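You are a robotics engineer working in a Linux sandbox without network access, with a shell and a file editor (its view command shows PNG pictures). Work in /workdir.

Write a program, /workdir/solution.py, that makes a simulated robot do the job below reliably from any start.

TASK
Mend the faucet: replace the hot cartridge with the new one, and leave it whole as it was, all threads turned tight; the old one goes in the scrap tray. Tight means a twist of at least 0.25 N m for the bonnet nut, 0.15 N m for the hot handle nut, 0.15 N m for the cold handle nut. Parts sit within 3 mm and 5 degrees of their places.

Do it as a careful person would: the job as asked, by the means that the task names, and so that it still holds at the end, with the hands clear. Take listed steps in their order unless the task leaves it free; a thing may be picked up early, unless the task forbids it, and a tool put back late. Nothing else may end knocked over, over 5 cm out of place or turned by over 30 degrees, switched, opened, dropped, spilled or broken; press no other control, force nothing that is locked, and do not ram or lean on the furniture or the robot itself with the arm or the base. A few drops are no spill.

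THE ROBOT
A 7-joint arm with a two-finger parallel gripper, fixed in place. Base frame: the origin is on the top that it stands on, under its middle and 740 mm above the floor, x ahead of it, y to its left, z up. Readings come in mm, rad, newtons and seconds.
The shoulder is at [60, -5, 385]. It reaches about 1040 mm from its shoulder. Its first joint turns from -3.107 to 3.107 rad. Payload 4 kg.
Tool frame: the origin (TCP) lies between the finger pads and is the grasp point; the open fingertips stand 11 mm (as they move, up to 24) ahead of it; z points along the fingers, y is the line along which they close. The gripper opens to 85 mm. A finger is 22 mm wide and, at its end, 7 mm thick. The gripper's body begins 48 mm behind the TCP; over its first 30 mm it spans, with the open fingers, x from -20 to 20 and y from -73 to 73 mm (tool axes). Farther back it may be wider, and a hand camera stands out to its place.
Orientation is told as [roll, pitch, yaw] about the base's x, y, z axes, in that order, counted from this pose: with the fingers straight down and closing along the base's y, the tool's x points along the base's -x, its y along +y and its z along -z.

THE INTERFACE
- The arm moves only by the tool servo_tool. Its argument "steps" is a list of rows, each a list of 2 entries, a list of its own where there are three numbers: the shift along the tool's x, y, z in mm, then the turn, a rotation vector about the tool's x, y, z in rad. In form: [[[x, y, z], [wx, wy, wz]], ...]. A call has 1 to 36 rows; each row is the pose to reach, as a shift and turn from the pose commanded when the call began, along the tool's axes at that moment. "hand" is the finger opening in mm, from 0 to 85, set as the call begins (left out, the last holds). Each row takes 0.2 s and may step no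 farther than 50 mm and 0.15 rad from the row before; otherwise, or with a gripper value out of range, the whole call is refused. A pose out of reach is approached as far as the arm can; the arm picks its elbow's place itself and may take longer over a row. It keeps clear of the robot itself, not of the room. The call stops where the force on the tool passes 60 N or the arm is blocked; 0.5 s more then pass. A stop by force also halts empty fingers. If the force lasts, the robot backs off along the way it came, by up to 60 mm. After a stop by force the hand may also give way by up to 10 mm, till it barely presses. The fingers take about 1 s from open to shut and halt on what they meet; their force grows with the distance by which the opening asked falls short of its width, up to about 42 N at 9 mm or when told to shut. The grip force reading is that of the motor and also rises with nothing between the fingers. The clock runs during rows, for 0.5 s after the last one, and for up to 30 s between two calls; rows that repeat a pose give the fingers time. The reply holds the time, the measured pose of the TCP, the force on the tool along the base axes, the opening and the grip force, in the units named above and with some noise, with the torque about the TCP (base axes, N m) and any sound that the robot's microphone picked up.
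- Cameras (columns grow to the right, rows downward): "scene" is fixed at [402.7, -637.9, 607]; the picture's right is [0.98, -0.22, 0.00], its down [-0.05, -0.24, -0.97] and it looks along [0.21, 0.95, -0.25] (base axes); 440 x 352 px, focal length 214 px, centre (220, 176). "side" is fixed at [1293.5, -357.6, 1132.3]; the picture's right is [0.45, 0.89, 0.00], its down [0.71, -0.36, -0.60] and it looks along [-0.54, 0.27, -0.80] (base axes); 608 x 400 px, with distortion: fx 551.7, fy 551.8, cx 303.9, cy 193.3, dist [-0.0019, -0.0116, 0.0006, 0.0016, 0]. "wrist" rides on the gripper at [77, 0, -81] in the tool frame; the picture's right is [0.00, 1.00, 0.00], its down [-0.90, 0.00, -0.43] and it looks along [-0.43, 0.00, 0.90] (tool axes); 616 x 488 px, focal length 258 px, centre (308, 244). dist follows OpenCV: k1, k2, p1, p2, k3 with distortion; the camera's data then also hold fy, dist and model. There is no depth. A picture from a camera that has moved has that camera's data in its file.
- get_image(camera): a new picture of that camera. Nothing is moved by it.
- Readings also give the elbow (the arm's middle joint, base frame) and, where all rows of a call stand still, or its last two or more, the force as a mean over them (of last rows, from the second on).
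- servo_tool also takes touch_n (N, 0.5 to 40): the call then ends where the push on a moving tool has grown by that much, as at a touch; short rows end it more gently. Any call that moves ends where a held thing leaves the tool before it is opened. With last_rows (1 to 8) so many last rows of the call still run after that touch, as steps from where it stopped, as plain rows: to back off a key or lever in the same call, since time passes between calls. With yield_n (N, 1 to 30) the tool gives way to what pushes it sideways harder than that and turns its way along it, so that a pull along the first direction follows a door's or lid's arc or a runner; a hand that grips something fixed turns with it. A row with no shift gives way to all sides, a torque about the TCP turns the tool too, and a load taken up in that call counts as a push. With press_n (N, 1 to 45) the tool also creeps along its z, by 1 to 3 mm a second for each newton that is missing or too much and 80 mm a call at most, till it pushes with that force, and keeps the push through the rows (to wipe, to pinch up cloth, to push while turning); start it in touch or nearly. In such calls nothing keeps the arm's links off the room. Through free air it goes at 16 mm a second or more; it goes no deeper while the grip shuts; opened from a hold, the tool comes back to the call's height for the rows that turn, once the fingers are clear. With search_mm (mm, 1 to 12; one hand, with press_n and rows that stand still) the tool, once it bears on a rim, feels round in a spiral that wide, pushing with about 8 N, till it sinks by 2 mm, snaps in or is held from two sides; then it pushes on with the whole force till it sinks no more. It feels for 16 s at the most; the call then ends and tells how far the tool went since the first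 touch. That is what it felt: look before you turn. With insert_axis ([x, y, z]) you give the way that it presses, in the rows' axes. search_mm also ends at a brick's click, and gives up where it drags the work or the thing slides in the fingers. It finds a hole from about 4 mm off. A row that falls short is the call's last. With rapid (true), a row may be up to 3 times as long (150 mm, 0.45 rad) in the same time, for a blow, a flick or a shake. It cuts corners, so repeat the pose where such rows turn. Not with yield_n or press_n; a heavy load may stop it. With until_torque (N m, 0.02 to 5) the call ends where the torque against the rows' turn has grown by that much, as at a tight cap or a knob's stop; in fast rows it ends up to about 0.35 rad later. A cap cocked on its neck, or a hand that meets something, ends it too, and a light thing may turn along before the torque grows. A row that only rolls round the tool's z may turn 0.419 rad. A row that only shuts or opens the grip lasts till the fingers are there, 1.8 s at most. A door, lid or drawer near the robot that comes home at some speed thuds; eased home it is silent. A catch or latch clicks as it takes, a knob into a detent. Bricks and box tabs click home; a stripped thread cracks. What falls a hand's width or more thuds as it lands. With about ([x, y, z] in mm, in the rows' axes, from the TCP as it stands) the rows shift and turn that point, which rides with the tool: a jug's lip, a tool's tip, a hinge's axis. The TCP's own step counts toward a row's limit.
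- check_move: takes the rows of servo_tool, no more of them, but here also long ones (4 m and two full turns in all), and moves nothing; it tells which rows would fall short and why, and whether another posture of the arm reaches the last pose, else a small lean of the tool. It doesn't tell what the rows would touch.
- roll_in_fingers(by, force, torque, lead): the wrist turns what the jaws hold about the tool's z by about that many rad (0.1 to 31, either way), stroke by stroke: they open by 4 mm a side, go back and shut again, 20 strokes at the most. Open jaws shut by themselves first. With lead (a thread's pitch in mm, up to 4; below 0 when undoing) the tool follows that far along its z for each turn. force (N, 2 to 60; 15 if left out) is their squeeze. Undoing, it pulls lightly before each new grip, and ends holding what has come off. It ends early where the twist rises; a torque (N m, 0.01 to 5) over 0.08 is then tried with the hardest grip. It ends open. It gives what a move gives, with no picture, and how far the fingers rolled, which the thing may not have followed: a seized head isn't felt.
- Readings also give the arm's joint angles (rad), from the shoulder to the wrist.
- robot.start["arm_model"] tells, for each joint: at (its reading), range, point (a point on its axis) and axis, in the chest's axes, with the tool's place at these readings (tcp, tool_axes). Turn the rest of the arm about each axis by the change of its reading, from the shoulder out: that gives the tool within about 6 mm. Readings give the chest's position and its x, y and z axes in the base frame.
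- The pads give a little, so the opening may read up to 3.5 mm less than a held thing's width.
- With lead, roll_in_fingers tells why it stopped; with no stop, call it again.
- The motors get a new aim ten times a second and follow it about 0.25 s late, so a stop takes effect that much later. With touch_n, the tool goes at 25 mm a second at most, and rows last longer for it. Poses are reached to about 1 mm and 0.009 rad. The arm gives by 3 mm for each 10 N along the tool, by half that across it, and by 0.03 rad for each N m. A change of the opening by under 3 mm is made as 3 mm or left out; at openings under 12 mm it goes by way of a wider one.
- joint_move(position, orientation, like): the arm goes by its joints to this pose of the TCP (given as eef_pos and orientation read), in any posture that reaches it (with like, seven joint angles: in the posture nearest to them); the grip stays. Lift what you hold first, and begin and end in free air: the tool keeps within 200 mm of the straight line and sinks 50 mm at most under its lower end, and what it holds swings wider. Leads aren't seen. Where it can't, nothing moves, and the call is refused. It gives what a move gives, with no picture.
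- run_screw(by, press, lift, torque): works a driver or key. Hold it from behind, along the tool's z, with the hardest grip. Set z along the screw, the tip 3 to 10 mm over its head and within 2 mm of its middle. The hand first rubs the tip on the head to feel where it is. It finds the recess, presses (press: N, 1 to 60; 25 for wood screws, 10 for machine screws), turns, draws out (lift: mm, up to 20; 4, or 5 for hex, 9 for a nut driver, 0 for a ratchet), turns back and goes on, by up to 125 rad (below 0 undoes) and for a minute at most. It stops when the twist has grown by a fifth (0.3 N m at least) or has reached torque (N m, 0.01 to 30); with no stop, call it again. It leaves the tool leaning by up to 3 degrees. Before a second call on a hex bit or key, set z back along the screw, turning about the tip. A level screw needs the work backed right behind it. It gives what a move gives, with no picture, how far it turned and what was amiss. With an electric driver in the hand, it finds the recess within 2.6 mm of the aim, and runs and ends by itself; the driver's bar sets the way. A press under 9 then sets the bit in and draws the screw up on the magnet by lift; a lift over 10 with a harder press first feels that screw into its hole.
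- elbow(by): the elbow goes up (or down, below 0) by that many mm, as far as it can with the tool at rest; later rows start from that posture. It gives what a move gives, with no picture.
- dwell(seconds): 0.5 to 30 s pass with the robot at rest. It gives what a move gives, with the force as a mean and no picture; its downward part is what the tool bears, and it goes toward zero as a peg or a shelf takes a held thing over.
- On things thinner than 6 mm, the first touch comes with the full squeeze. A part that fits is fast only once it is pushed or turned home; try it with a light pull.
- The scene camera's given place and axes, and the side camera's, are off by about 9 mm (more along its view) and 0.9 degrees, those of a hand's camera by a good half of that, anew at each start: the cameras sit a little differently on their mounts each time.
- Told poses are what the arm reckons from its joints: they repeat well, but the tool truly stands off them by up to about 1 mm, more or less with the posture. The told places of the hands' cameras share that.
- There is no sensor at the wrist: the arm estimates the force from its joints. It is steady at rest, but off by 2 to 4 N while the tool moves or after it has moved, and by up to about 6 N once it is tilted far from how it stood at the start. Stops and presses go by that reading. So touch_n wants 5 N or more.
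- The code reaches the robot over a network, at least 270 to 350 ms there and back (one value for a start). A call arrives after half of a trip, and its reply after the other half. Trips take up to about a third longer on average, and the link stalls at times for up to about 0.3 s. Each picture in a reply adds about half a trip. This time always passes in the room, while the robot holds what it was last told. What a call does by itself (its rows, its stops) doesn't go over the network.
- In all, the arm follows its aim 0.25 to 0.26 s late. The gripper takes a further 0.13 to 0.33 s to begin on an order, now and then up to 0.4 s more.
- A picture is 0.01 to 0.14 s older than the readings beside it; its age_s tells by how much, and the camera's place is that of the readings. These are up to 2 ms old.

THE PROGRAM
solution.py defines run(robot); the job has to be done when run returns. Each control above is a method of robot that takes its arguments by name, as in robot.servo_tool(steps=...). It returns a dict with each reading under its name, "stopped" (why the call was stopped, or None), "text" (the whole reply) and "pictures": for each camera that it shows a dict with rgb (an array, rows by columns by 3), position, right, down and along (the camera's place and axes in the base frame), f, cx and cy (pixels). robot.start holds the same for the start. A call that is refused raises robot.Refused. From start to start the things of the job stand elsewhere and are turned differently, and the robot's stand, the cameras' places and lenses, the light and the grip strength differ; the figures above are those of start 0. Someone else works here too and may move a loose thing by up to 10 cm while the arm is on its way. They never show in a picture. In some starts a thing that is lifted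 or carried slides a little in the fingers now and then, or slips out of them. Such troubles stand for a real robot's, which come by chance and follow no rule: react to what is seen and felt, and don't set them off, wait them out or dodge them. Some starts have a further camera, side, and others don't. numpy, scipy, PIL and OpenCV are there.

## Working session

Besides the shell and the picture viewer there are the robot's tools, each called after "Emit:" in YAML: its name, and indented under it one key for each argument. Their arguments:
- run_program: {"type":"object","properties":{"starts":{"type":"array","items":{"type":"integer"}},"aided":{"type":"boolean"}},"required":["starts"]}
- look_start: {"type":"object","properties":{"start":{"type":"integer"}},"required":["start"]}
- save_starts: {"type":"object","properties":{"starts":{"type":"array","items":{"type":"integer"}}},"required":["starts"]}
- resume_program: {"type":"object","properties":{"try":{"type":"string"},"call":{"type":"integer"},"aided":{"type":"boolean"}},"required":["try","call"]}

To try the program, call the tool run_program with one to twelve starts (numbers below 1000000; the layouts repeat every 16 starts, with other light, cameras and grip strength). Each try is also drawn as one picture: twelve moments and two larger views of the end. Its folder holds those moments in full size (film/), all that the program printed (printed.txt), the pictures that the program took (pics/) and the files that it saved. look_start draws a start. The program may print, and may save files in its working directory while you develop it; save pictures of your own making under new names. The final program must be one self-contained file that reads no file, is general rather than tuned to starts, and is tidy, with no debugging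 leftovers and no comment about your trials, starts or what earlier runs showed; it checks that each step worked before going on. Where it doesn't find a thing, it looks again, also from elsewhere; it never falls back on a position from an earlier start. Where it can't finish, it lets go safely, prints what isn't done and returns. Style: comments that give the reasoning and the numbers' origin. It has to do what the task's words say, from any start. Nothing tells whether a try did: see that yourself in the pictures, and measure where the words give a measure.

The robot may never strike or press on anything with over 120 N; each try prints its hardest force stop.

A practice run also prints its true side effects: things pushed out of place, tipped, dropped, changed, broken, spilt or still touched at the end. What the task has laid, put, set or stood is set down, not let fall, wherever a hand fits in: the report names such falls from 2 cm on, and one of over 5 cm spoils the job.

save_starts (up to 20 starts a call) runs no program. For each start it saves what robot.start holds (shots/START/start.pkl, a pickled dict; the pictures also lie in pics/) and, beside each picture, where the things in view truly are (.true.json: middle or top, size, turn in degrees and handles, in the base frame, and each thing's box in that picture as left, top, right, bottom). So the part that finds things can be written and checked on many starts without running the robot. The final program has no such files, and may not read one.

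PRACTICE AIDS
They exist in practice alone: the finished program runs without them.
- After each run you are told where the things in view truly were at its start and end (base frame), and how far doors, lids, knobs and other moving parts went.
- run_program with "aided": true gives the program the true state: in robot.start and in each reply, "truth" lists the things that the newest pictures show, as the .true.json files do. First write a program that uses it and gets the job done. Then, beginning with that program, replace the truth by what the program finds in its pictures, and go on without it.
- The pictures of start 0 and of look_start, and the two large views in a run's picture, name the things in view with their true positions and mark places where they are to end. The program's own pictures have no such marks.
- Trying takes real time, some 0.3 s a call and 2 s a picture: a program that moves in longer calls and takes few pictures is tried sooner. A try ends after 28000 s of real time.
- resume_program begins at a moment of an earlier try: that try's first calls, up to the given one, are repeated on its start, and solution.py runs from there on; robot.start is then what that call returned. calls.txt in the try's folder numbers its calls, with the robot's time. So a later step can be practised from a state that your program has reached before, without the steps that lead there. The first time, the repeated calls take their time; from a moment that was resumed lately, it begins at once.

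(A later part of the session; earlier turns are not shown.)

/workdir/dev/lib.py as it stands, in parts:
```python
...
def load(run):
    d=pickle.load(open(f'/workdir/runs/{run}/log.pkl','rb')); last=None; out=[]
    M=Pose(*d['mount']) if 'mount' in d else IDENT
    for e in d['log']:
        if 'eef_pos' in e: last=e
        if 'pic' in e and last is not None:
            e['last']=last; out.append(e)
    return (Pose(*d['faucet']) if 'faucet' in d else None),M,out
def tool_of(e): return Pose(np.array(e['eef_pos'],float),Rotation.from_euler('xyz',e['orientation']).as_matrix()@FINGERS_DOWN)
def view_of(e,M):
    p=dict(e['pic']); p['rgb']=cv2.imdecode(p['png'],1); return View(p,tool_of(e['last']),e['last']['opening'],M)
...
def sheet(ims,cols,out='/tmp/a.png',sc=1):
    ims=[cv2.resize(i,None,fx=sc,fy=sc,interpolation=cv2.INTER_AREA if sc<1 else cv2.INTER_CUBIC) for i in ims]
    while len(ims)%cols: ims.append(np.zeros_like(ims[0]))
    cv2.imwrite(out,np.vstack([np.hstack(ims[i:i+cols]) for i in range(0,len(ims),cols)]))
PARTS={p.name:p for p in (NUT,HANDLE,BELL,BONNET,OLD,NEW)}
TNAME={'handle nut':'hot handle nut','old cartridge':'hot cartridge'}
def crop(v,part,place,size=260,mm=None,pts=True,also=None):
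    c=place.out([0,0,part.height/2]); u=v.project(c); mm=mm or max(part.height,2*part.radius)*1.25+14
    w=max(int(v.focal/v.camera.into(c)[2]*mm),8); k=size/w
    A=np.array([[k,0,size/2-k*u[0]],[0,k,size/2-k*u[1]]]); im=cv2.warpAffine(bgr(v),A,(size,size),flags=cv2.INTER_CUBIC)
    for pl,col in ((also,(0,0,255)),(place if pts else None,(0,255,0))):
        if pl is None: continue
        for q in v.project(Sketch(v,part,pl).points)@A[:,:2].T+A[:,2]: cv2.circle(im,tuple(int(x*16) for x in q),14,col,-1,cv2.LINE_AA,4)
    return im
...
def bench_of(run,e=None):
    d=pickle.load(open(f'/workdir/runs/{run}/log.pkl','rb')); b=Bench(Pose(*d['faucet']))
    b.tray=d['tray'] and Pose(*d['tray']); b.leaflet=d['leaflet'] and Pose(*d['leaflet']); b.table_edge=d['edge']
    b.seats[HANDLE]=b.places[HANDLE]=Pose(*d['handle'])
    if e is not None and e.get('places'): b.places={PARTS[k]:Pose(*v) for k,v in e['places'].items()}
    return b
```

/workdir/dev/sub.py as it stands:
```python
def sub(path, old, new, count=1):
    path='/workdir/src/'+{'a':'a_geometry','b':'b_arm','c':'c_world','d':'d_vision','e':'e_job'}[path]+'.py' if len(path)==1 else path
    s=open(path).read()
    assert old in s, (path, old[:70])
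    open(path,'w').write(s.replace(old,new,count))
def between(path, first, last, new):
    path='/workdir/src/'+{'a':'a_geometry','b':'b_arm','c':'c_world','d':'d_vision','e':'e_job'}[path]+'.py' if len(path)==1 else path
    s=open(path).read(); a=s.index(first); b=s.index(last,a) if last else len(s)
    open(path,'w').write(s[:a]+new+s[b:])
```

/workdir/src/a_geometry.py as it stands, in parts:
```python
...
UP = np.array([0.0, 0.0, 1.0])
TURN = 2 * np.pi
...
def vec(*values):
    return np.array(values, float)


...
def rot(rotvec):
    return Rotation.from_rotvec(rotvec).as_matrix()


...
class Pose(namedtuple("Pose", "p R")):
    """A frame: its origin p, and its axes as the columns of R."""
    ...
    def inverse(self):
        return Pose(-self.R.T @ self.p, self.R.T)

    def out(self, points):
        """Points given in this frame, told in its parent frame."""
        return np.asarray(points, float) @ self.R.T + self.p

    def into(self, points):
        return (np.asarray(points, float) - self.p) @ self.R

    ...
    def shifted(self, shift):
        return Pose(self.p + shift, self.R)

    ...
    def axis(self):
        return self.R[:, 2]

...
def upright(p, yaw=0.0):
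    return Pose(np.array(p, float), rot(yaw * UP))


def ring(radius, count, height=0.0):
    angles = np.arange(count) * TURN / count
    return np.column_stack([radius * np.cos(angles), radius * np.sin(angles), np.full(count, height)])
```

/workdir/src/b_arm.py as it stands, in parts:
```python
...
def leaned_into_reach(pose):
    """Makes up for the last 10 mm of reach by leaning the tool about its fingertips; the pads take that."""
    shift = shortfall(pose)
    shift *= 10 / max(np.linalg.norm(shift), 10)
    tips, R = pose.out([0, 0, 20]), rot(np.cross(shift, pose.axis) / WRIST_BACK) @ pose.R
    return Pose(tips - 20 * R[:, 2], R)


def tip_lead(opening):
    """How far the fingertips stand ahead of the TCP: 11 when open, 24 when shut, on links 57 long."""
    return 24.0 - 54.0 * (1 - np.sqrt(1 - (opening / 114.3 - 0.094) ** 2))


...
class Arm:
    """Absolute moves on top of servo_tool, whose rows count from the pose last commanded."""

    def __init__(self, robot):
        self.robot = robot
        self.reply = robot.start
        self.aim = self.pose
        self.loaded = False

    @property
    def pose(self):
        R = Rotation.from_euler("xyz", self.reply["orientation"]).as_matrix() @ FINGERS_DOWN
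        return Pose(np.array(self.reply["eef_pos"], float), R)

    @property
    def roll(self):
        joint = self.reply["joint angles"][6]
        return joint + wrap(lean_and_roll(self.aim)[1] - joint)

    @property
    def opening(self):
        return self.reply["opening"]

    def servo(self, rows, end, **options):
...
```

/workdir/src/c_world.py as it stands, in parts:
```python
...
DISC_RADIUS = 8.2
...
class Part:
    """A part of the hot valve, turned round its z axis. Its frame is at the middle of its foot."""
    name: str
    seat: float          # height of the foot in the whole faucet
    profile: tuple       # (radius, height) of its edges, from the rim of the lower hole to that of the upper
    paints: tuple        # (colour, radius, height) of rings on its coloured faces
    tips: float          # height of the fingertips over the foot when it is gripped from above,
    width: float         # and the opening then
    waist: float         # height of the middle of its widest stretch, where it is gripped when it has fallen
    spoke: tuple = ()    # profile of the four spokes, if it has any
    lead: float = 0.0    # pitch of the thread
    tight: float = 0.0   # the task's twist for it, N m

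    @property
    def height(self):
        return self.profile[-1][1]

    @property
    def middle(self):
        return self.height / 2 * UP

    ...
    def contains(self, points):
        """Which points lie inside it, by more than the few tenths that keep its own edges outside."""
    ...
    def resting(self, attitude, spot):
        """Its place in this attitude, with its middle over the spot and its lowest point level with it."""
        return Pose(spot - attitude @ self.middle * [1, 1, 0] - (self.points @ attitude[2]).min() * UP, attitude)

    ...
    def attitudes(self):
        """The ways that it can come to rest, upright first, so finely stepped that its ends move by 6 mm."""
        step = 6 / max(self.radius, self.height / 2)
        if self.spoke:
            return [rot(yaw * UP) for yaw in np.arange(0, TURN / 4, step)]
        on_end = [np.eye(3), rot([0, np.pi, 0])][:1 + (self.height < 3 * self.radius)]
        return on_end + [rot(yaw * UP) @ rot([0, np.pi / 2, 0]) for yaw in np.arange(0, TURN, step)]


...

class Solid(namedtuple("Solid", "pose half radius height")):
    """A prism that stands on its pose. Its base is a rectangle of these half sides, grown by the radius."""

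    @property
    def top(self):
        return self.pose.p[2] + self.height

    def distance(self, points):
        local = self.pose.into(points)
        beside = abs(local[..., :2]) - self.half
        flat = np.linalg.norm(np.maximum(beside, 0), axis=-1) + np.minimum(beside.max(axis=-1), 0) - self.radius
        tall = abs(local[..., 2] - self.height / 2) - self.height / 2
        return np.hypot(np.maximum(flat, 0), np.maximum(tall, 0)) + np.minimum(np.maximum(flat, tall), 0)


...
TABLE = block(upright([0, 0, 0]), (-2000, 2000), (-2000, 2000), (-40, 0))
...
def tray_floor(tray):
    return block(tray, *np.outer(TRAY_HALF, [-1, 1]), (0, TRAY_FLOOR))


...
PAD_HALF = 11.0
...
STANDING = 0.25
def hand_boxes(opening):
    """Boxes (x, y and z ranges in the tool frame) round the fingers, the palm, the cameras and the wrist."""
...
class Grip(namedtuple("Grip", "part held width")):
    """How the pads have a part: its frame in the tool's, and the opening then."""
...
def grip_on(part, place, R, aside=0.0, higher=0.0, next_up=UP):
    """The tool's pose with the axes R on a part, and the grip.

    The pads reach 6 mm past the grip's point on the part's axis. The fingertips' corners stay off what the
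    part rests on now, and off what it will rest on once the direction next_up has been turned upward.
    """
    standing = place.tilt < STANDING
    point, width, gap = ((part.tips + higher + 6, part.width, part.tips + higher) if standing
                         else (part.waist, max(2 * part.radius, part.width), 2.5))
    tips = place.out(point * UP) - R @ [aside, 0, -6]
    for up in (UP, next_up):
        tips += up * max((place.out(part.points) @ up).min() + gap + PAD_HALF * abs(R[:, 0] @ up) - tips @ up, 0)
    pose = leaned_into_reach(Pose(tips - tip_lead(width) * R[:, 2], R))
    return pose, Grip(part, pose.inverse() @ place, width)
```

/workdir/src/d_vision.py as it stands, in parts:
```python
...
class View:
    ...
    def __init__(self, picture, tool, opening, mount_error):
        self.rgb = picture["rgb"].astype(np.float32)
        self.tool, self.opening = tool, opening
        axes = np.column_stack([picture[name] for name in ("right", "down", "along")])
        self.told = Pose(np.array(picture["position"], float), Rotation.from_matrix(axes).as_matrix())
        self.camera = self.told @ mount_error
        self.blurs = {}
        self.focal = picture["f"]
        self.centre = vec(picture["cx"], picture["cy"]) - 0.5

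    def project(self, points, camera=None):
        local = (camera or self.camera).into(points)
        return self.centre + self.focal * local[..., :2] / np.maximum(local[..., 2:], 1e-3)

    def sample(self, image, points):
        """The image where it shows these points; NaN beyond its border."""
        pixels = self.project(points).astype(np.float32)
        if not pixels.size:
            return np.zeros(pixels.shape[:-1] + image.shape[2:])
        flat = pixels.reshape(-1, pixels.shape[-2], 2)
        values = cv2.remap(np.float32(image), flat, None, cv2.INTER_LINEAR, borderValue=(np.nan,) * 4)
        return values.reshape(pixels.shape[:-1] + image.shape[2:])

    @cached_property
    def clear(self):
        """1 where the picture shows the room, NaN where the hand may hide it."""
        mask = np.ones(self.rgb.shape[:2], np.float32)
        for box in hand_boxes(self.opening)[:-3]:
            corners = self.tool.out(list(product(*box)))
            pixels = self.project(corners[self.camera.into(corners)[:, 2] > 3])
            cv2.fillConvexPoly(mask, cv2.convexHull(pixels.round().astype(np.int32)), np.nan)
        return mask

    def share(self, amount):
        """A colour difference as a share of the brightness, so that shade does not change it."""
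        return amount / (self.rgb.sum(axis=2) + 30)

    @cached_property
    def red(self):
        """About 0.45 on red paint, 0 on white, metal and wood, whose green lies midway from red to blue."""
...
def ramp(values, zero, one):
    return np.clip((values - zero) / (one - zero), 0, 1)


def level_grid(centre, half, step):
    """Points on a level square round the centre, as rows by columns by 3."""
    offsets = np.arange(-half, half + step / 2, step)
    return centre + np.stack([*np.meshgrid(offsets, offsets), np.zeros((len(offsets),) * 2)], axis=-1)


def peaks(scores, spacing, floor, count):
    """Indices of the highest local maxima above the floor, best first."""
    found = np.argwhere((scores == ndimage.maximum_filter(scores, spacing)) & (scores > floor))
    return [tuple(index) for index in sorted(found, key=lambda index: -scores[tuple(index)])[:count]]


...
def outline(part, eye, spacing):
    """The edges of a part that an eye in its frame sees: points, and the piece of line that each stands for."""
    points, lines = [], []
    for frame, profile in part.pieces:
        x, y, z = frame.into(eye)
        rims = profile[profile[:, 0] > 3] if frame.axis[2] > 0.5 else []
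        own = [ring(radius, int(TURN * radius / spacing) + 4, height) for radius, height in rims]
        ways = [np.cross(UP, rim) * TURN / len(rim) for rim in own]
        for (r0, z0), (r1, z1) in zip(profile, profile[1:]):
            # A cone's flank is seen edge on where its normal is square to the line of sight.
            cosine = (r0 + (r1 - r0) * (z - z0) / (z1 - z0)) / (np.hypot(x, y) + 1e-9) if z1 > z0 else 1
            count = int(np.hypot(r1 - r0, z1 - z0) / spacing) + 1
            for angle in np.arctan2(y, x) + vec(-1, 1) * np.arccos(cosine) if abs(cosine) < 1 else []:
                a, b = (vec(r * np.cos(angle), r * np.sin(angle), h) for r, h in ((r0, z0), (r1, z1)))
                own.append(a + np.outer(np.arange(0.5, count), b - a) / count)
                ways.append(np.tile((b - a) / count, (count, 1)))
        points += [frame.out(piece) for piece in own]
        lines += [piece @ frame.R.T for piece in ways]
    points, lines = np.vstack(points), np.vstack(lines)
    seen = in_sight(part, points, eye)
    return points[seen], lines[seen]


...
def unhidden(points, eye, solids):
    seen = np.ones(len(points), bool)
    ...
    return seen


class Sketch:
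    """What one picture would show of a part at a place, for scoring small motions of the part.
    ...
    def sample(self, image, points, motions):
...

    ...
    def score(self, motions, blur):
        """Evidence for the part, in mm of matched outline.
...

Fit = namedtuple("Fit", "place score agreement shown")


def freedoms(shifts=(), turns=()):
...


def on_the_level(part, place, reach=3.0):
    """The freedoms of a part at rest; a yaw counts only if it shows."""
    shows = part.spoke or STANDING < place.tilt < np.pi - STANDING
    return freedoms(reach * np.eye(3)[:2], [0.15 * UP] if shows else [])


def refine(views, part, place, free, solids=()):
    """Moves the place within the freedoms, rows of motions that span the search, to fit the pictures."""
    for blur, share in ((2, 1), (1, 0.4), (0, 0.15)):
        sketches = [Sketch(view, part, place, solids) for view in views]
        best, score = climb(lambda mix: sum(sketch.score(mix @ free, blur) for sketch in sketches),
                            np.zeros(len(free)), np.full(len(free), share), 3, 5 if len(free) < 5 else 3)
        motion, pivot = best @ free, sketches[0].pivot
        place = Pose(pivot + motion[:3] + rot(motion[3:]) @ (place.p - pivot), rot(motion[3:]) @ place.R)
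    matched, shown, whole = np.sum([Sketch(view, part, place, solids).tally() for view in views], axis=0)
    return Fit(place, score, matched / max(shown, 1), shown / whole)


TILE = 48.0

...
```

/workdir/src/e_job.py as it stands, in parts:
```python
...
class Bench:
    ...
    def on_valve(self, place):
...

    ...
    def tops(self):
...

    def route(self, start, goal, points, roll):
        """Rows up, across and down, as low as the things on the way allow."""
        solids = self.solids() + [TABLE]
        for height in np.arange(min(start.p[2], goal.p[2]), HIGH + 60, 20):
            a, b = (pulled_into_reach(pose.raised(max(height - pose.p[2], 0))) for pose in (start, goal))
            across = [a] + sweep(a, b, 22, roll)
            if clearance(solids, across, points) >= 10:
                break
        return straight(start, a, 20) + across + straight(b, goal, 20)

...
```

View /tmp/a.png

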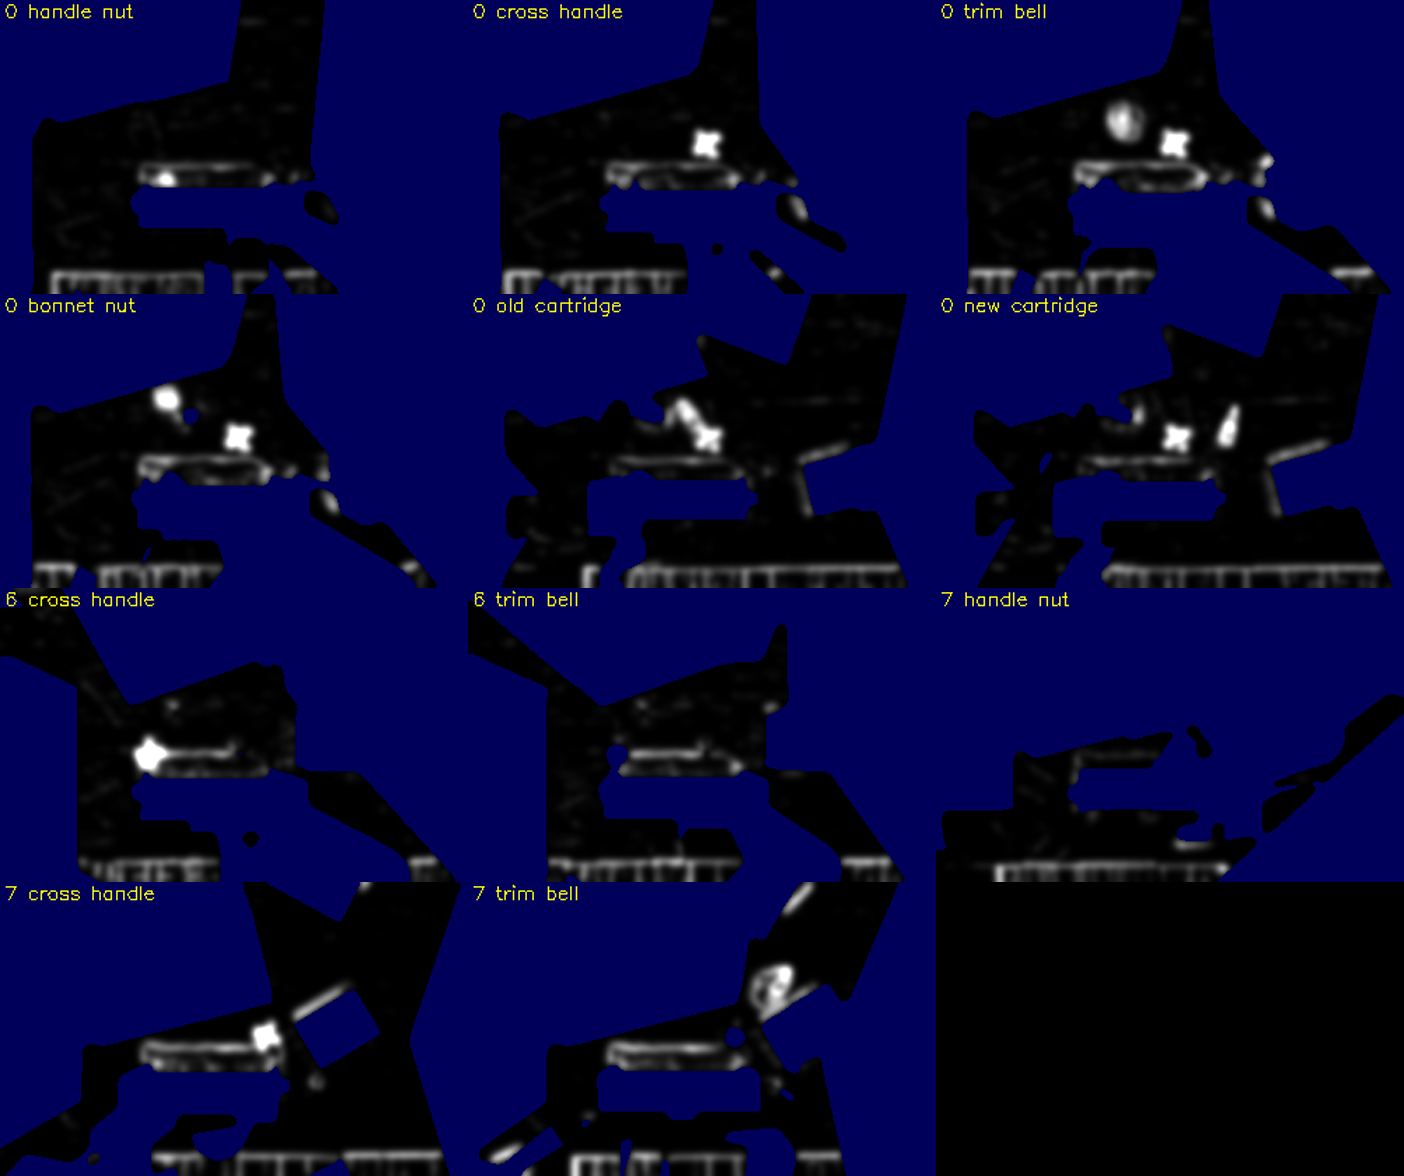

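```bash
cd /workdir; cp -r src /tmp/src_v2; cat > /tmp/e1.py <<'E'
exec(open('/workdir/dev/sub.py').read())
# ---- world
sub('c','''    spoke: tuple = ()    # profile of the four spokes, if it has any
''','''    rests: tuple         # the tilts, in degrees, of the faces that it can rest on
    spoke: tuple = ()    # profile of the four spokes, if it has any
    flutes: int = 0      # how many lines along its side stand for its flutes in a picture
''')
between('c','''        if self.spoke:
            return [rot(yaw''','class Solid','''        yaws = np.arange(0, TURN / 4 if self.spoke else TURN, step)
        return [rot(yaw * UP) @ rot([0, np.radians(tilt), 0])
                for tilt in self.rests for yaw in (yaws if self.spoke or tilt % 180 else [0])]


NUT = Part("handle nut", 128, ((2.5, 0), (12.2, 0), (12.2, 8.5), (DISC_RADIUS, 14)), (("scarlet", 6.5, 14),),
           tips=2.5, width=25, waist=5, rests=(0, 90, 126, 180), flutes=10, lead=0.8, tight=0.15)
HANDLE = Part("cross handle", 114, ((5, 0), (9.8, 0), (9.8, 14), (4.1, 14)), (),
              tips=2.8, width=31, waist=7, rests=(0,), spoke=((3.7, 10), (3.7, 21), (5, 23), (5, 27), (3, 30)))
BELL = Part("trim bell", 55, ((19.8, 0), (24, 0), (23.2, 39.5), (11.2, 52), (10.5, 55), (7.1, 55)),
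            (("black", 8, 0), ("black", 15, 0)), tips=23, width=48, waist=22, rests=(0, 91, 134, 180))
BONNET = Part("bonnet nut", 64, ((15, 0), (19.2, 0), (17, 29), (6.9, 29)),
              (("brass", 17, 0), ("brass", 18.6, 8), ("brass", 17.7, 20), ("brass", 12, 29)),
              tips=14, width=38.5, waist=13, rests=(0, 94, 180), lead=1.5, tight=0.25)
NEW = Part("new cartridge", 56,
           ((11, 0), (11, 18), (11, 26.5), (11, 33), (6.1, 33), (6.1, 57), (3.8, 57), (3.8, 69), (2.5, 69), (2.5, 78.5)),
           (("white", 11, 12), ("scarlet", 11, 21), ("scarlet", 11, 23.5), ("white", 8.6, 33), ("brass", 6.1, 41),
            ("brass", 6.1, 50), ("brass", 3.8, 63)), tips=38, width=12.8, waist=22, rests=(0, 90))
OLD = replace(NEW, name="old cartridge", paints=(("green", 11, 30), ("green", 6.1, 45), ("green", 3.8, 63)))
COVERS = (NUT, HANDLE, BELL, BONNET)


''')
sub('c','''    def distance(self, points):
        local''','''    def points(self, margin):
        xs, ys = np.outer(self.half, np.linspace(-1, 1, 5))
        core = np.array(list(product(xs, ys, np.linspace(0, self.height, 4))))
        return self.pose.out(core[:, None] + ring(self.radius + margin, 12)).reshape(-1, 3)

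    def distance(self, points):
        local''')
between('c','''    tips = place.out(point * UP) - R''',None,'''    point, body = place.out(point * UP), place.out(part.points)

    def fingertips(offset):
        tips = point - R @ [offset, 0, -6]
        for up in (UP, next_up):
            tips += up * max((body @ up).min() + gap + PAD_HALF * abs(R[:, 0] @ up) - tips @ up, 0)
        return tips

    def inset(tips):
        x, _, z = (tips - point) @ R
        return round(min(z, PAD_HALF - abs(x)), 1)

    # Leaning pads come lowest with one corner, so that is where they get most of a low part.
    tips = max((fingertips(aside + shift) for shift in ((0,) if standing else (0, 3, -3, 6, -6))), key=inset)
    pose = leaned_into_reach(Pose(tips - tip_lead(width) * R[:, 2], R))
    return pose, Grip(part, pose.inverse() @ place, width)
''')
# ---- vision
between('d','''    @cached_property
    def clear(self):''','''    def share(self''','''    def blot(self, image, bodies):
        """The image with NaN where it shows these convex bodies, each given by its points."""
        image = np.array(image, np.float32)
        for points in bodies:
            pixels = self.project(points[self.camera.into(points)[:, 2] > 3])
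            if len(pixels):
                cv2.fillConvexPoly(image, cv2.convexHull(pixels.round().astype(np.int32)), np.nan)
        return image

    @cached_property
    def clear(self):
        """1 where the picture shows the room, NaN where the hand may hide it."""
        boxes = hand_boxes(self.opening)[:-3]
        return self.blot(np.ones(self.rgb.shape[:2]), [self.tool.out(list(product(*box))) for box in boxes])

''')
sub('d','''    @cached_property
    def scarlet(self):
        return ramp(self.red, 0.06, 0.22) * self.clear
''','''    @cached_property
    def clutter(self):
        """Strong edges, less most of those that all run one way, as a shadow's border does."""
        size = np.linalg.norm(self.edges, axis=2, keepdims=True) + 1e-9
        strong = ramp(size, 0.4, 0.7)
        aligned = np.linalg.norm(cv2.GaussianBlur(self.edges / size * strong, (0, 0), 5), axis=2)
        share = aligned / (cv2.GaussianBlur(strong, (0, 0), 5) + 1e-6)
        return strong[..., 0] * (1 - 0.7 * share ** 2) * self.clear
''')
sub('d','''    @cached_property
    def brass(self):''','''    @cached_property
    def scarlet(self):
        return ramp(self.red, 0.06, 0.22) * self.clear

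    @cached_property
    def brass(self):''')
sub('d','''            for angle in np.arctan2(y, x) + vec(-1, 1) * np.arccos(cosine) if abs(cosine) < 1 else []:
''','''            flanks = np.arctan2(y, x) + vec(-1, 1) * np.arccos(cosine) if abs(cosine) < 1 else []
            for angle in [*flanks, *np.linspace(0, TURN, part.flutes * (z1 > z0), endpoint=False)]:
''')
between('d','TILE = 48.0',None,'''def shows_underside(views, handle):
    """The handle's hole is 8.5 wide on top, and chamfered to about 10 below."""
    spokes, radii, widths = ring(1.0, 36), np.arange(2, 7.5, 0.1), []
    for view in views:
        profiles = view.sample(view.light * view.clear, handle.out(spokes[:, None] * radii[:, None] + HANDLE.height * UP))
        off_face = abs(profiles - profiles[:, -8:].mean(axis=1, keepdims=True))
        ends = np.where(off_face > 0.45 * np.median(off_face[:, :8]), radii, 0).max(axis=1)
        widths += [np.percentile(ends[:18] + ends[18:], 75)] if ends.all() else []
    return bool(widths) and np.median(widths) > 9.25


def odd_spots(views, grid, level, size, solids):
    """Where on a level the pictures show clutter of this size that no solid accounts for: (strength, spot)."""
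    bodies = [np.maximum(solid.points(4), [-np.inf, -np.inf, level]) for solid in solids if solid.top > level + 1]
    seen = np.array([view.sample(view.blot(view.clutter, bodies), grid + (level + size) * UP) for view in views])
    blur = (3 + size / 2) / np.linalg.norm(grid[0, 1] - grid[0, 0])
    amount, weight = (ndimage.gaussian_filter(layers.sum(axis=0), blur) for layers in (np.nan_to_num(seen), 1.0 * np.isfinite(seen)))
    density = amount / (weight + 0.5)
    return [(density[index], grid[index] + level * UP) for index in peaks(density, 11, 0.02, 30)]


def views_of(views, point, solids):
    """The three nearest pictures that show the room round the point."""
    probes = point + ring(12, 6)
    showing = [view for view in views
               if (np.isfinite(view.sample(view.clear, probes)) & unhidden(probes, view.camera.p, solids)).any()]
    return sorted(showing, key=lambda view: np.linalg.norm(view.camera.p - point))[:3]


def scan(views, part, attitudes, spot, top, solids):
    """The three likeliest places of the part on a top, within about its own size of the spot."""
    shifts, thickness = level_grid(np.zeros(3), 12 + 3 * (part.size // 5), 3.0).reshape(-1, 3), min(part.radius, part.height / 2)
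    room = np.min([solid.distance(spot + shifts + thickness * UP) for solid in solids], axis=0)
    shifts = shifts[(top.distance(spot + shifts) < 1) & (room > thickness - 5)]
    options = []
    for attitude in attitudes if len(shifts) and views else []:
        # The outline changes little over so short a way, so one sketch serves for all the shifts.
        place = part.resting(attitude, spot)
        scores = sum(Sketch(view, part, place, spacing=4).score(freedoms(shifts), 1.5) for view in views)
        options.append((scores.max(), place.shifted(shifts[scores.argmax()])))
    return [place for _, place in sorted(options, key=lambda option: -option[0])[:3]]
''')
sub('c','''    @cached_property
    def pieces(self):''','''    @property
    def size(self):
        """How far it reaches from its middle."""
        return max(self.radius, self.height / 2)

    @cached_property
    def pieces(self):''')
sub('c','''        step = 6 / max(self.radius, self.height / 2)
        yaws = np.arange(0, TURN / 4 if self.spoke else TURN, step)''','''        yaws = np.arange(0, TURN / 4 if self.spoke else TURN, 6 / self.size)''')
# ---- job
sub('e','''    def route(self, start''','''    def suspects(self, views, part):
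        """Where the pictures show something unknown, most striking first: (spot, the top that it is on)."""
        xs, ys = np.arange(-420, 720, 3.0), np.arange(self.table_edge + 12, 450, 3.0)
        grid = self.faucet.out(np.stack([*np.meshgrid(xs, ys), np.zeros((len(ys), len(xs)))], axis=-1))
        solids, size = self.solids(without=part) + [tray_floor(self.tray)], min(part.size, 22)
        found = [(strength, spot, top) for top in self.tops() for strength, spot in odd_spots(views, grid, top, size, solids)]
        return [(spot, top) for _, spot, top in sorted(found, key=lambda option: -option[0])]

    def identify(self, views, part, guesses):
        """The best fit that starts from one of these places. On the valve it may rise, elsewhere slide."""
        def free(place):
            yaw = [0.15 * UP] if part.spoke or STANDING < place.tilt < np.pi - STANDING else []
            return freedoms([5 * UP] if self.on_valve(place) else 3 * np.eye(3)[:2], yaw)

        fits = [refine(views, part, guess, free(guess), self.solids(without=part)) for guess in guesses]
        return max(fits, key=lambda fit: fit.score, default=NO_FIT)

    def fit_at(self, views, part, spot, top, attitudes):
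        solids = self.solids(without=part)
        views = views_of(views, spot + min(part.size, 22) * UP, solids)
        return self.identify(views, part, scan(views, part, attitudes, spot, top, solids))

    def fit_on_valve(self, views, part):
        """It may have dropped back over the stem, unless what it would hide there shows better than it does."""
        seat = self.seats[part]
        views = views_of(views, seat.out(part.height * UP), [])
        standing = [attitude for attitude in part.attitudes if attitude[2, 2] > 0.9] if views else []
        fit = self.identify(views, part, [Pose(seat.p + rise * UP, R) for rise in (2, 12) for R in standing[::2]])
        hidden = [(other, place) for other, place in self.places.items()
                  if other is not part and fit.place and part.contains(fit.place.into(place.out(other.middle)))]
        return fit if all(self.identify(views, other, [place]).score < fit.score for other, place in hidden) else NO_FIT

    def route(self, start''')
sub('d','''def odd_spots(views, grid, level, size, solids):
    """Where on a level the pictures show clutter of this size that no solid accounts for: (strength, spot)."""
''','''def odd_spots(views, grid, top, size, solids):
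    """Where on a top the pictures show clutter of this size that no solid accounts for: (strength, spot)."""
    level = top.top
''')
sub('d','''    density = amount / (weight + 0.5)
    return [(density[index], grid[index] + level * UP) for index in peaks(density, 11, 0.02, 30)]''','''    density = amount / (weight + 0.5) * (top.distance(grid + level * UP) < 1)
    return [(density[index], grid[index] + level * UP) for index in peaks(density, 11, 0.02, 12)]''')
sub('d','''Fit = namedtuple("Fit", "place score agreement shown")
''','''Fit = namedtuple("Fit", "place score agreement shown")
NO_FIT = Fit(None, 0.0, 0.0, 0.0)
''')
between('d','def on_the_level','def refine','')
E
python3 /tmp/e1.py; cat > /tmp/v4.py <<'E'
exec(open('/workdir/dev/lib.py').read())
import time
T={('021_start0','handle nut'):(455,92),('021_start0','cross handle'):(613,169),('021_start0','trim bell'):(506,216),('021_start0','bonnet nut'):(455,252),('021_start0','old cartridge'):(581,205),('021_start0','new cartridge'):(729,196),
('021_start6','handle nut'):(373,213),('021_start6','cross handle'):(318,123),('021_start6','trim bell'):(0,0),('021_start7','handle nut'):(319,-139),('021_start7','cross handle'):(569,-5),('021_start7','trim bell'):(639,89)}
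for run in ('021_start0','021_start6','021_start7'):
  F,M,E=load(run); done=set()
  for i,e in enumerate(E):
    if 'round' in e and e['n']>40 and (e['round'][0],e['round'][2]) not in done:
        done.add((e['round'][0],e['round'][2])); part=PARTS[e['round'][0]]
        b=bench_of(run,e); b.places.pop(part,None); V=[view_of(x,M) for x in E[i-2:i+1]]; t=time.time()
        if run=='021_start0' and HANDLE in b.places and b.places[HANDLE].p[2]<50: b.places[HANDLE]=upright([613.5,168.5,0])
        S=b.suspects(V,part); t1=time.time()-t
        fits=[b.fit_at(V,part,s,top,part.attitudes) for s,top in S[:5]]+[b.fit_on_valve(V,part)]
        tr=vec(*T[run,part.name])
        print(run[-1],part.name,e['round'][2],f'{t1:.1f} {time.time()-t:.1f}s',' | '.join('-' if f.place is None else f"{np.linalg.norm(f.place.out(part.middle)[:2]-tr):.0f}mm t{np.degrees(f.place.tilt):.0f} {f.score:.0f} {f.agreement:.2f}" for f in fits))
        if part is HANDLE and fits[0].place: print('   underside',shows_underside(V,fits[0].place))
E
python3 /tmp/v4.py
```

```text
0 handle nut 290 0.2 2.3s 2mm t126 59 0.33 | 93mm t126 1 0.16 | 226mm t126 1 0.16 | 308mm t126 22 0.29 | 30mm t180 -11 0.12 | 52mm t0 -68 0.06
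0 handle nut 175 0.2 1.7s 3mm t126 67 0.28 | 301mm t126 22 0.29 | 233mm t180 21 0.25 | 283mm t126 18 0.28 | 255mm t180 27 0.36 | 52mm t0 -23 0.09
0 cross handle 290 0.2 3.3s 1mm t0 157 0.41 | 105mm t0 2 0.15 | 162mm t0 -37 0.11 | 476mm t0 3 0.16 | 195mm t0 15 0.18 | 208mm t0 -39 0.10
   underside True
0 cross handle 175 0.2 3.7s 1mm t0 224 0.45 | 176mm t0 -40 0.10 | 301mm t0 -17 0.10 | 434mm t0 10 0.20 | 396mm t0 -7 0.13 | 208mm t0 -42 0.05
   underside True
0 trim bell 290 0.2 5.2s 1mm t134 468 0.56 | 209mm t134 39 0.22 | 156mm t91 -14 0.16 | 134mm t91 33 0.19 | 345mm t91 99 0.38 | -
0 trim bell 175 0.2 4.1s 1mm t134 443 0.53 | 236mm t91 77 0.36 | 327mm t134 84 0.38 | 128mm t134 12 0.18 | 238mm t180 48 0.23 | -
0 bonnet nut 290 0.2 3.8s 1mm t180 522 0.66 | 300mm t94 51 0.33 | 173mm t94 -23 0.17 | 151mm t94 13 0.23 | 246mm t94 -38 0.13 | 212mm t0 58 0.30
0 bonnet nut 175 0.2 2.3s 0mm t180 479 0.63 | 376mm t94 66 0.45 | 322mm t94 37 0.31 | 264mm t94 98 0.76 | 329mm t180 11 0.24 | 212mm t0 41 0.42
0 old cartridge 290 0.2 4.8s 2mm t90 151 0.31 | 218mm t90 -2 0.18 | 215mm t90 -39 0.11 | 380mm t90 10 0.21 | 166mm t90 -11 0.16 | 211mm t0 -102 0.07
0 old cartridge 175 0.2 4.2s 1mm t90 221 0.39 | 356mm t90 59 0.36 | 197mm t90 48 0.28 | 358mm t90 23 0.22 | 218mm t90 38 0.31 | -
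0 new cartridge 290 0.2 6.1s 1mm t90 476 0.52 | 314mm t90 1 0.20 | 211mm t90 -22 0.13 | 225mm t90 -36 0.18 | 402mm t90 7 0.30 | 320mm t0 -66 0.12
0 new cartridge 175 0.2 4.5s 1mm t90 358 0.42 | 180mm t90 19 0.42 | 453mm t90 57 0.53 | 171mm t0 -9 0.06 | 336mm t90 13 0.38 | -
6 handle nut 290 0.2 2.7s 0mm t0 192 0.36 | 339mm t126 12 0.18 | 141mm t126 15 0.18 | 334mm t126 28 0.31 | 133mm t126 21 0.20 | 174mm t0 -52 0.00
6 handle nut 175 0.2 1.5s 0mm t0 183 0.35 | 351mm t126 40 0.30 | 367mm t126 11 0.21 | 367mm t126 11 0.21 | 217mm t180 29 0.39 | -
6 cross handle 290 0.2 3.6s 0mm t0 360 0.58 | 62mm t0 -30 0.11 | 234mm t0 -3 0.14 | 261mm t0 -0 0.15 | 273mm t0 1 0.15 | 88mm t0 -33 0.09
   underside True
6 cross handle 175 0.2 2.5s 0mm t0 333 0.56 | 56mm t0 -5 0.14 | 217mm t0 12 0.18 | 212mm t0 -5 0.11 | 275mm t0 4 0.20 | 88mm t0 4 0.23
   underside True
6 trim bell 290 0.2 5.7s 380mm t91 -34 0.11 | 327mm t91 -40 0.08 | 438mm t91 34 0.23 | 438mm t91 34 0.23 | 252mm t91 26 0.25 | -
6 trim bell 175 0.2 6.5s 366mm t91 -54 0.07 | 371mm t91 -84 0.05 | 395mm t91 101 0.33 | 488mm t134 -12 0.17 | 287mm t134 41 0.24 | -
7 handle nut 290 0.2 2.7s 1mm t0 113 0.33 | 235mm t180 34 0.50 | 31mm t180 20 0.25 | 66mm t180 -4 0.13 | 28mm t126 9 0.19 | 42mm t0 -67 0.05
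7 handle nut 175 0.2 2.6s 1mm t0 103 0.31 | 367mm t180 38 0.55 | 165mm t180 2 0.16 | 148mm t126 16 0.25 | 245mm t126 22 0.30 | -
7 cross handle 290 0.2 2.8s 0mm t0 273 0.47 | 328mm t0 -1 0.15 | 62mm t0 -43 0.09 | 66mm t0 -37 0.10 | 212mm t0 -21 0.11 | 244mm t0 3 0.19
   underside False
7 cross handle 175 0.2 1.9s 0mm t0 296 0.50 | 358mm t0 11 0.27 | 303mm t0 12 0.32 | 287mm t0 -8 0.12 | 64mm t0 -44 0.09 | -
   underside False
7 trim bell 290 0.2 3.1s 1mm t0 162 0.53 | 381mm t91 -29 0.11 | 515mm t91 44 0.28 | 459mm t134 30 0.32 | 506mm t134 55 0.30 | -
7 trim bell 175 0.2 3.3s 50mm t91 71 0.37 | 27mm t91 134 0.35 | 350mm t91 -79 0.07 | 24mm t134 79 0.29 | 184mm t180 21 0.13 | -
```

```bash
cd /workdir; rm -f /tmp/a.png; grep -n "def " src/d_vision.py | tail -14; cat > /tmp/v5.py <<'E'
exec(open('/workdir/dev/lib.py').read())
F,M,E=load('021_start0'); ims=[]
for i,e in enumerate(E):
    if e['n'] in (79,85):
        b=bench_of('021_start0',e); b.places.pop(NUT,None); V=[view_of(x,M) for x in E[i-2:i+1]]
        for fl in (0,10):
            P=replace(NUT,flutes=fl); res=[]
            for t in (0,90,126,180):
                att=[a for a in P.attitudes if abs(np.degrees(Pose(0,a).tilt)-t)<1]
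                f=b.fit_at(V,P,vec(455,92,0),TABLE,att); res.append(f"t{t} {f.score:.0f} {f.agreement:.2f} h{np.degrees(np.arctan2(*f.place.axis[1::-1])):.0f}")
                if e['n']==85 and fl and t in(90,126): ims+=[crop(v,P,f.place,240,mm=40) for v in V]
            print(e['n'],fl,res)
print([t for t in E[16]['truth'] if t['name']=='hot handle nut'])
sheet(ims,6)
E
python3 /tmp/v5.py
```

```text
259:def outline(part, eye, spacing):
283:def in_sight(part, points, eye):
288:def unhidden(points, eye, solids):
302:    def __init__(self, view, part, place, solids=(), spacing=2.0):
318:    def sample(self, image, points, motions):
323:    def edge_hits(self, motions, blur):
327:    def score(self, motions, blur):
337:    def tally(self):
348:def freedoms(shifts=(), turns=()):
352:def refine(views, part, place, free, solids=()):
364:def shows_underside(views, handle):
375:def odd_spots(views, grid, top, size, solids):
386:def views_of(views, point, solids):
394:def scan(views, part, attitudes, spot, top, solids):
79 0 ['t0 39 0.33 h0', 't90 22 0.25 h-97', 't126 44 0.37 h-109', 't180 54 0.40 h0']
79 10 ['t0 9 0.21 h0', 't90 44 0.27 h-133', 't126 58 0.33 h81', 't180 49 0.35 h0']
85 0 ['t0 45 0.31 h0', 't90 30 0.27 h-62', 't126 54 0.35 h-112', 't180 52 0.35 h0']
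85 10 ['t0 3 0.19 h0', 't90 45 0.26 h-148', 't126 69 0.28 h98', 't180 46 0.30 h0']
[{'name': 'hot handle nut', 'centre': [455.0, 92.0, 13.0], 'size': [25.0, 25.0, 14.0], 'yaw': 123.0, 'tilt': 90, 'foot_top_z': [-3.0, 28.0]}]
```

View /tmp/a.png

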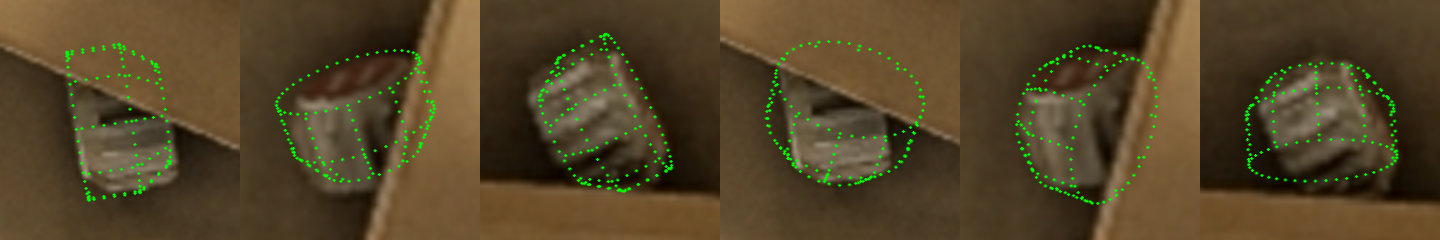

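```bash
cd /workdir; rm -f /tmp/a.png; cat > /tmp/v6.py <<'E'
exec(open('/workdir/dev/lib.py').read())
c=[]
for run in ('021_start0','021_start6','021_start7','020_start3','020_start5'):
  F,M,E=load(run)
  for e in E:
    tool=tool_of(e['last']); pl=F@upright([202,0,128]); p=e['pic']
    cam=Pose(np.array(p['position']),np.column_stack([p['right'],p['down'],p['along']]))
    l=cam.into(pl.p); d=cam.p-pl.p; el=np.degrees(np.arctan2(d[2],np.hypot(*d[:2])))
    if l[2]>20 and abs(l[0]/l[2])<1.05 and abs(l[1]/l[2])<0.8: c.append((el+np.linalg.norm(d)/8,run,e,M,pl,el,np.linalg.norm(d)))
c.sort(key=lambda x:x[0]); a=[];b=[]
for _,run,e,M,pl,el,d in c:
    v=view_of(e,M)
    if np.isfinite(v.sample(v.clear,pl.out(NUT.points))).all():
        print(run,e['n'],round(el),round(d)); a.append(crop(v,NUT,pl,240,mm=44,pts=False)); b.append(crop(v,replace(NUT,flutes=0),pl,240,mm=44))
    if len(a)==6: break
sheet(a+b,6)
E
python3 /tmp/v6.py
```

```text
021_start6 26 34 190
021_start7 122 42 195
021_start7 263 32 276
021_start7 221 32 276
021_start7 246 33 275
021_start7 180 33 275
```

View /tmp/a.png

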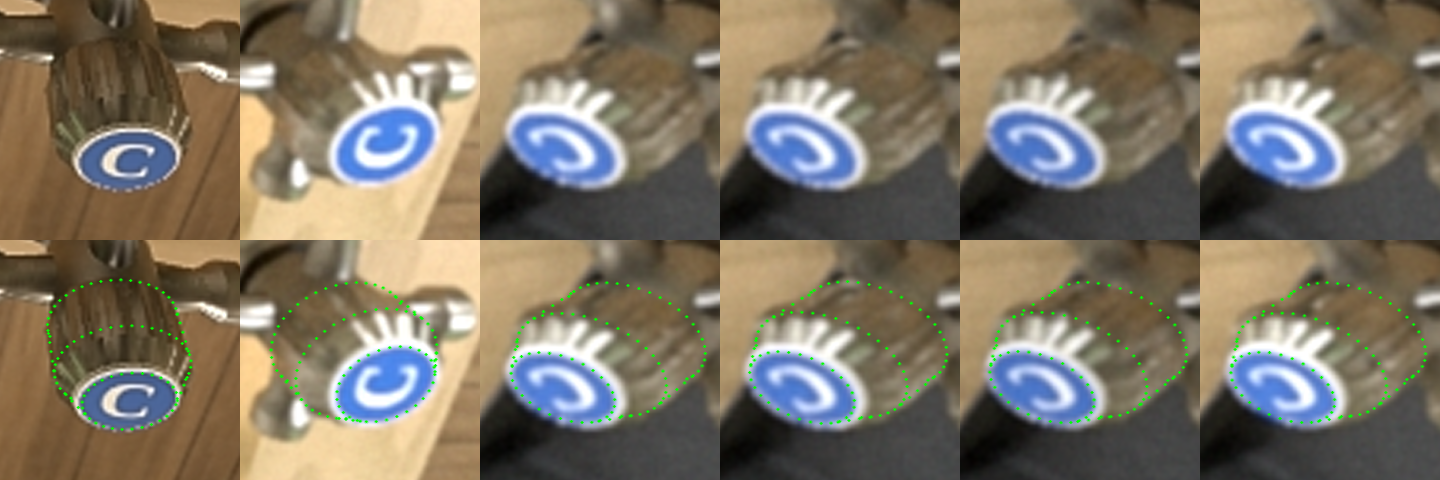

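```bash
cd /workdir; rm -f /tmp/a.png; cat > /tmp/e2.py <<'E'
exec(open('/workdir/dev/sub.py').read())
between('d','''    @cached_property
    def scarlet(self):''','''    @cached_property
    def brass''','''    @cached_property
    def flush(self):
        """Red over green, scaled so that the wood has 1."""
        smooth = cv2.GaussianBlur(self.rgb, (0, 0), 0.7) + 12
        flush = np.log(smooth[..., 0] / smooth[..., 1]) * self.clear
        return flush / max(np.median(flush[self.warmth > 0.8]), 0.08)

    @cached_property
    def scarlet(self):
        return ramp(self.flush, 1.6, 2.4)

''')
between('d','''        """Verdigris''','''    @cached_property
    def edges''','''        return ramp(self.flush, 0.6, 0.3) * ramp(self.warmth, 0.4, 0.6)

''')
E
python3 /tmp/e2.py; cat > /tmp/v5.py <<'E'
exec(open('/workdir/dev/lib.py').read())
cases=[]
for run,ns,spot,top in (('021_start0',(79,85,104,129),(455,92,0),0),('021_start6',(82,),(373,213,0),0),('021_start7',(85,),(319,-139,53),2)):
  F,M,E=load(run)
  for i,e in enumerate(E):
    if e['n'] in ns:
        b=bench_of(run,e); b.places.pop(NUT,None)
        if run=='021_start0' and e['n']>100: b.places.pop(HANDLE,None)
        cases.append((run[-1],e['n'],b,[view_of(x,M) for x in E[i-2:i+1]],vec(*spot),b.tops()[top]))
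A=((2.5,0),(10.6,0),(12.1,4),(12.1,10),(9.4,14),(8.2,14)); B=((2.5,0),(10.8,0),(12.3,8),(9.4,14),(8.2,14)); C=((2.5,0),(11.3,0),(12.2,9.5),(8.8,14))
paints=(("scarlet",6.5,14),("scarlet",4,14))
ims=[]
for name,prof,fl in (('A',A,0),('A',A,8),('B',B,0),('B',B,8),('C',C,0),('C',C,8)):
    P=replace(NUT,flutes=fl,profile=prof,rests=(0,90,180),paints=paints); print(name,fl)
    for r,n,b,V,spot,top in cases:
        res=[]
        for t in (0,90,180):
            att=[a for a in P.attitudes if abs(np.degrees(Pose(0,a).tilt)-t)<1]
            f=b.fit_at(V,P,spot,top,att); res.append(f"t{t} {f.score:4.0f} {f.agreement:.2f}"+(f" h{np.degrees(np.arctan2(*f.place.axis[1::-1])):.0f}" if t==90 else ''))
            if n==85 and r=='0' and fl and t==90: ims+=[crop(v,P,f.place,160,mm=40) for v in V]
        print('  ',r,n,' | '.join(res))
sheet(ims,9)
E
python3 /tmp/v5.py
```

```text
A 0
   0 79 t0   55 0.36 | t90   26 0.25 h-67 | t180   75 0.39
   0 85 t0   75 0.35 | t90   36 0.27 h-69 | t180   95 0.35
   0 104 t0   98 0.38 | t90   46 0.27 h-113 | t180  108 0.40
   0 129 t0   90 0.37 | t90   71 0.33 h-73 | t180  116 0.39
   6 82 t0  373 0.60 | t90   95 0.26 h-16 | t180  137 0.39
   7 85 t0  228 0.53 | t90   62 0.25 h9 | t180  130 0.47
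A 8
   0 79 t0   38 0.30 | t90   81 0.36 h34 | t180   64 0.33
   0 85 t0   51 0.29 | t90  102 0.35 h32 | t180   83 0.31
   0 104 t0   71 0.31 | t90  117 0.37 h33 | t180   93 0.34
   0 129 t0   60 0.30 | t90  130 0.39 h32 | t180   96 0.32
   6 82 t0  344 0.51 | t90  119 0.26 h-17 | t180  125 0.35
   7 85 t0  205 0.44 | t90   93 0.28 h-159 | t180  122 0.41
B 0
   0 79 t0   57 0.39 | t90   60 0.41 h34 | t180   58 0.42
   0 85 t0   65 0.36 | t90   66 0.37 h32 | t180   70 0.37
   0 104 t0   92 0.40 | t90   78 0.41 h33 | t180   84 0.40
   0 129 t0   69 0.36 | t90   88 0.41 h32 | t180   86 0.39
   6 82 t0  372 0.65 | t90   95 0.26 h-16 | t180   95 0.40
   7 85 t0  218 0.56 | t90   70 0.29 h10 | t180   94 0.50
B 8
   0 79 t0   43 0.33 | t90   83 0.40 h34 | t180   50 0.35
   0 85 t0   43 0.30 | t90  112 0.39 h32 | t180   60 0.31
   0 104 t0   67 0.33 | t90  126 0.42 h34 | t180   76 0.34
   0 129 t0   40 0.28 | t90  135 0.42 h31 | t180   71 0.31
   6 82 t0  351 0.56 | t90  100 0.30 h171 | t180   86 0.34
   7 85 t0  201 0.47 | t90   98 0.33 h-159 | t180   94 0.44
C 0
   0 79 t0   26 0.35 | t90   24 0.26 h-107 | t180   57 0.43
   0 85 t0   33 0.35 | t90   23 0.23 h-121 | t180   65 0.36
   0 104 t0   47 0.38 | t90   41 0.29 h-137 | t180   70 0.39
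   0 129 t0   41 0.36 | t90   55 0.30 h-130 | t180   70 0.35
   6 82 t0  242 0.53 | t90   65 0.23 h-22 | t180   99 0.42
   7 85 t0  166 0.51 | t90   55 0.29 h27 | t180   84 0.46
C 8
   0 79 t0    8 0.26 | t90   62 0.38 h35 | t180   50 0.36
   0 85 t0    2 0.25 | t90   86 0.37 h33 | t180   56 0.31
   0 104 t0   10 0.25 | t90  102 0.41 h34 | t180   61 0.33
   0 129 t0   -2 0.24 | t90  104 0.41 h32 | t180   62 0.29
   6 82 t0  205 0.40 | t90   95 0.31 h171 | t180   90 0.35
   7 85 t0  133 0.36 | t90   82 0.32 h-171 | t180   73 0.38
```

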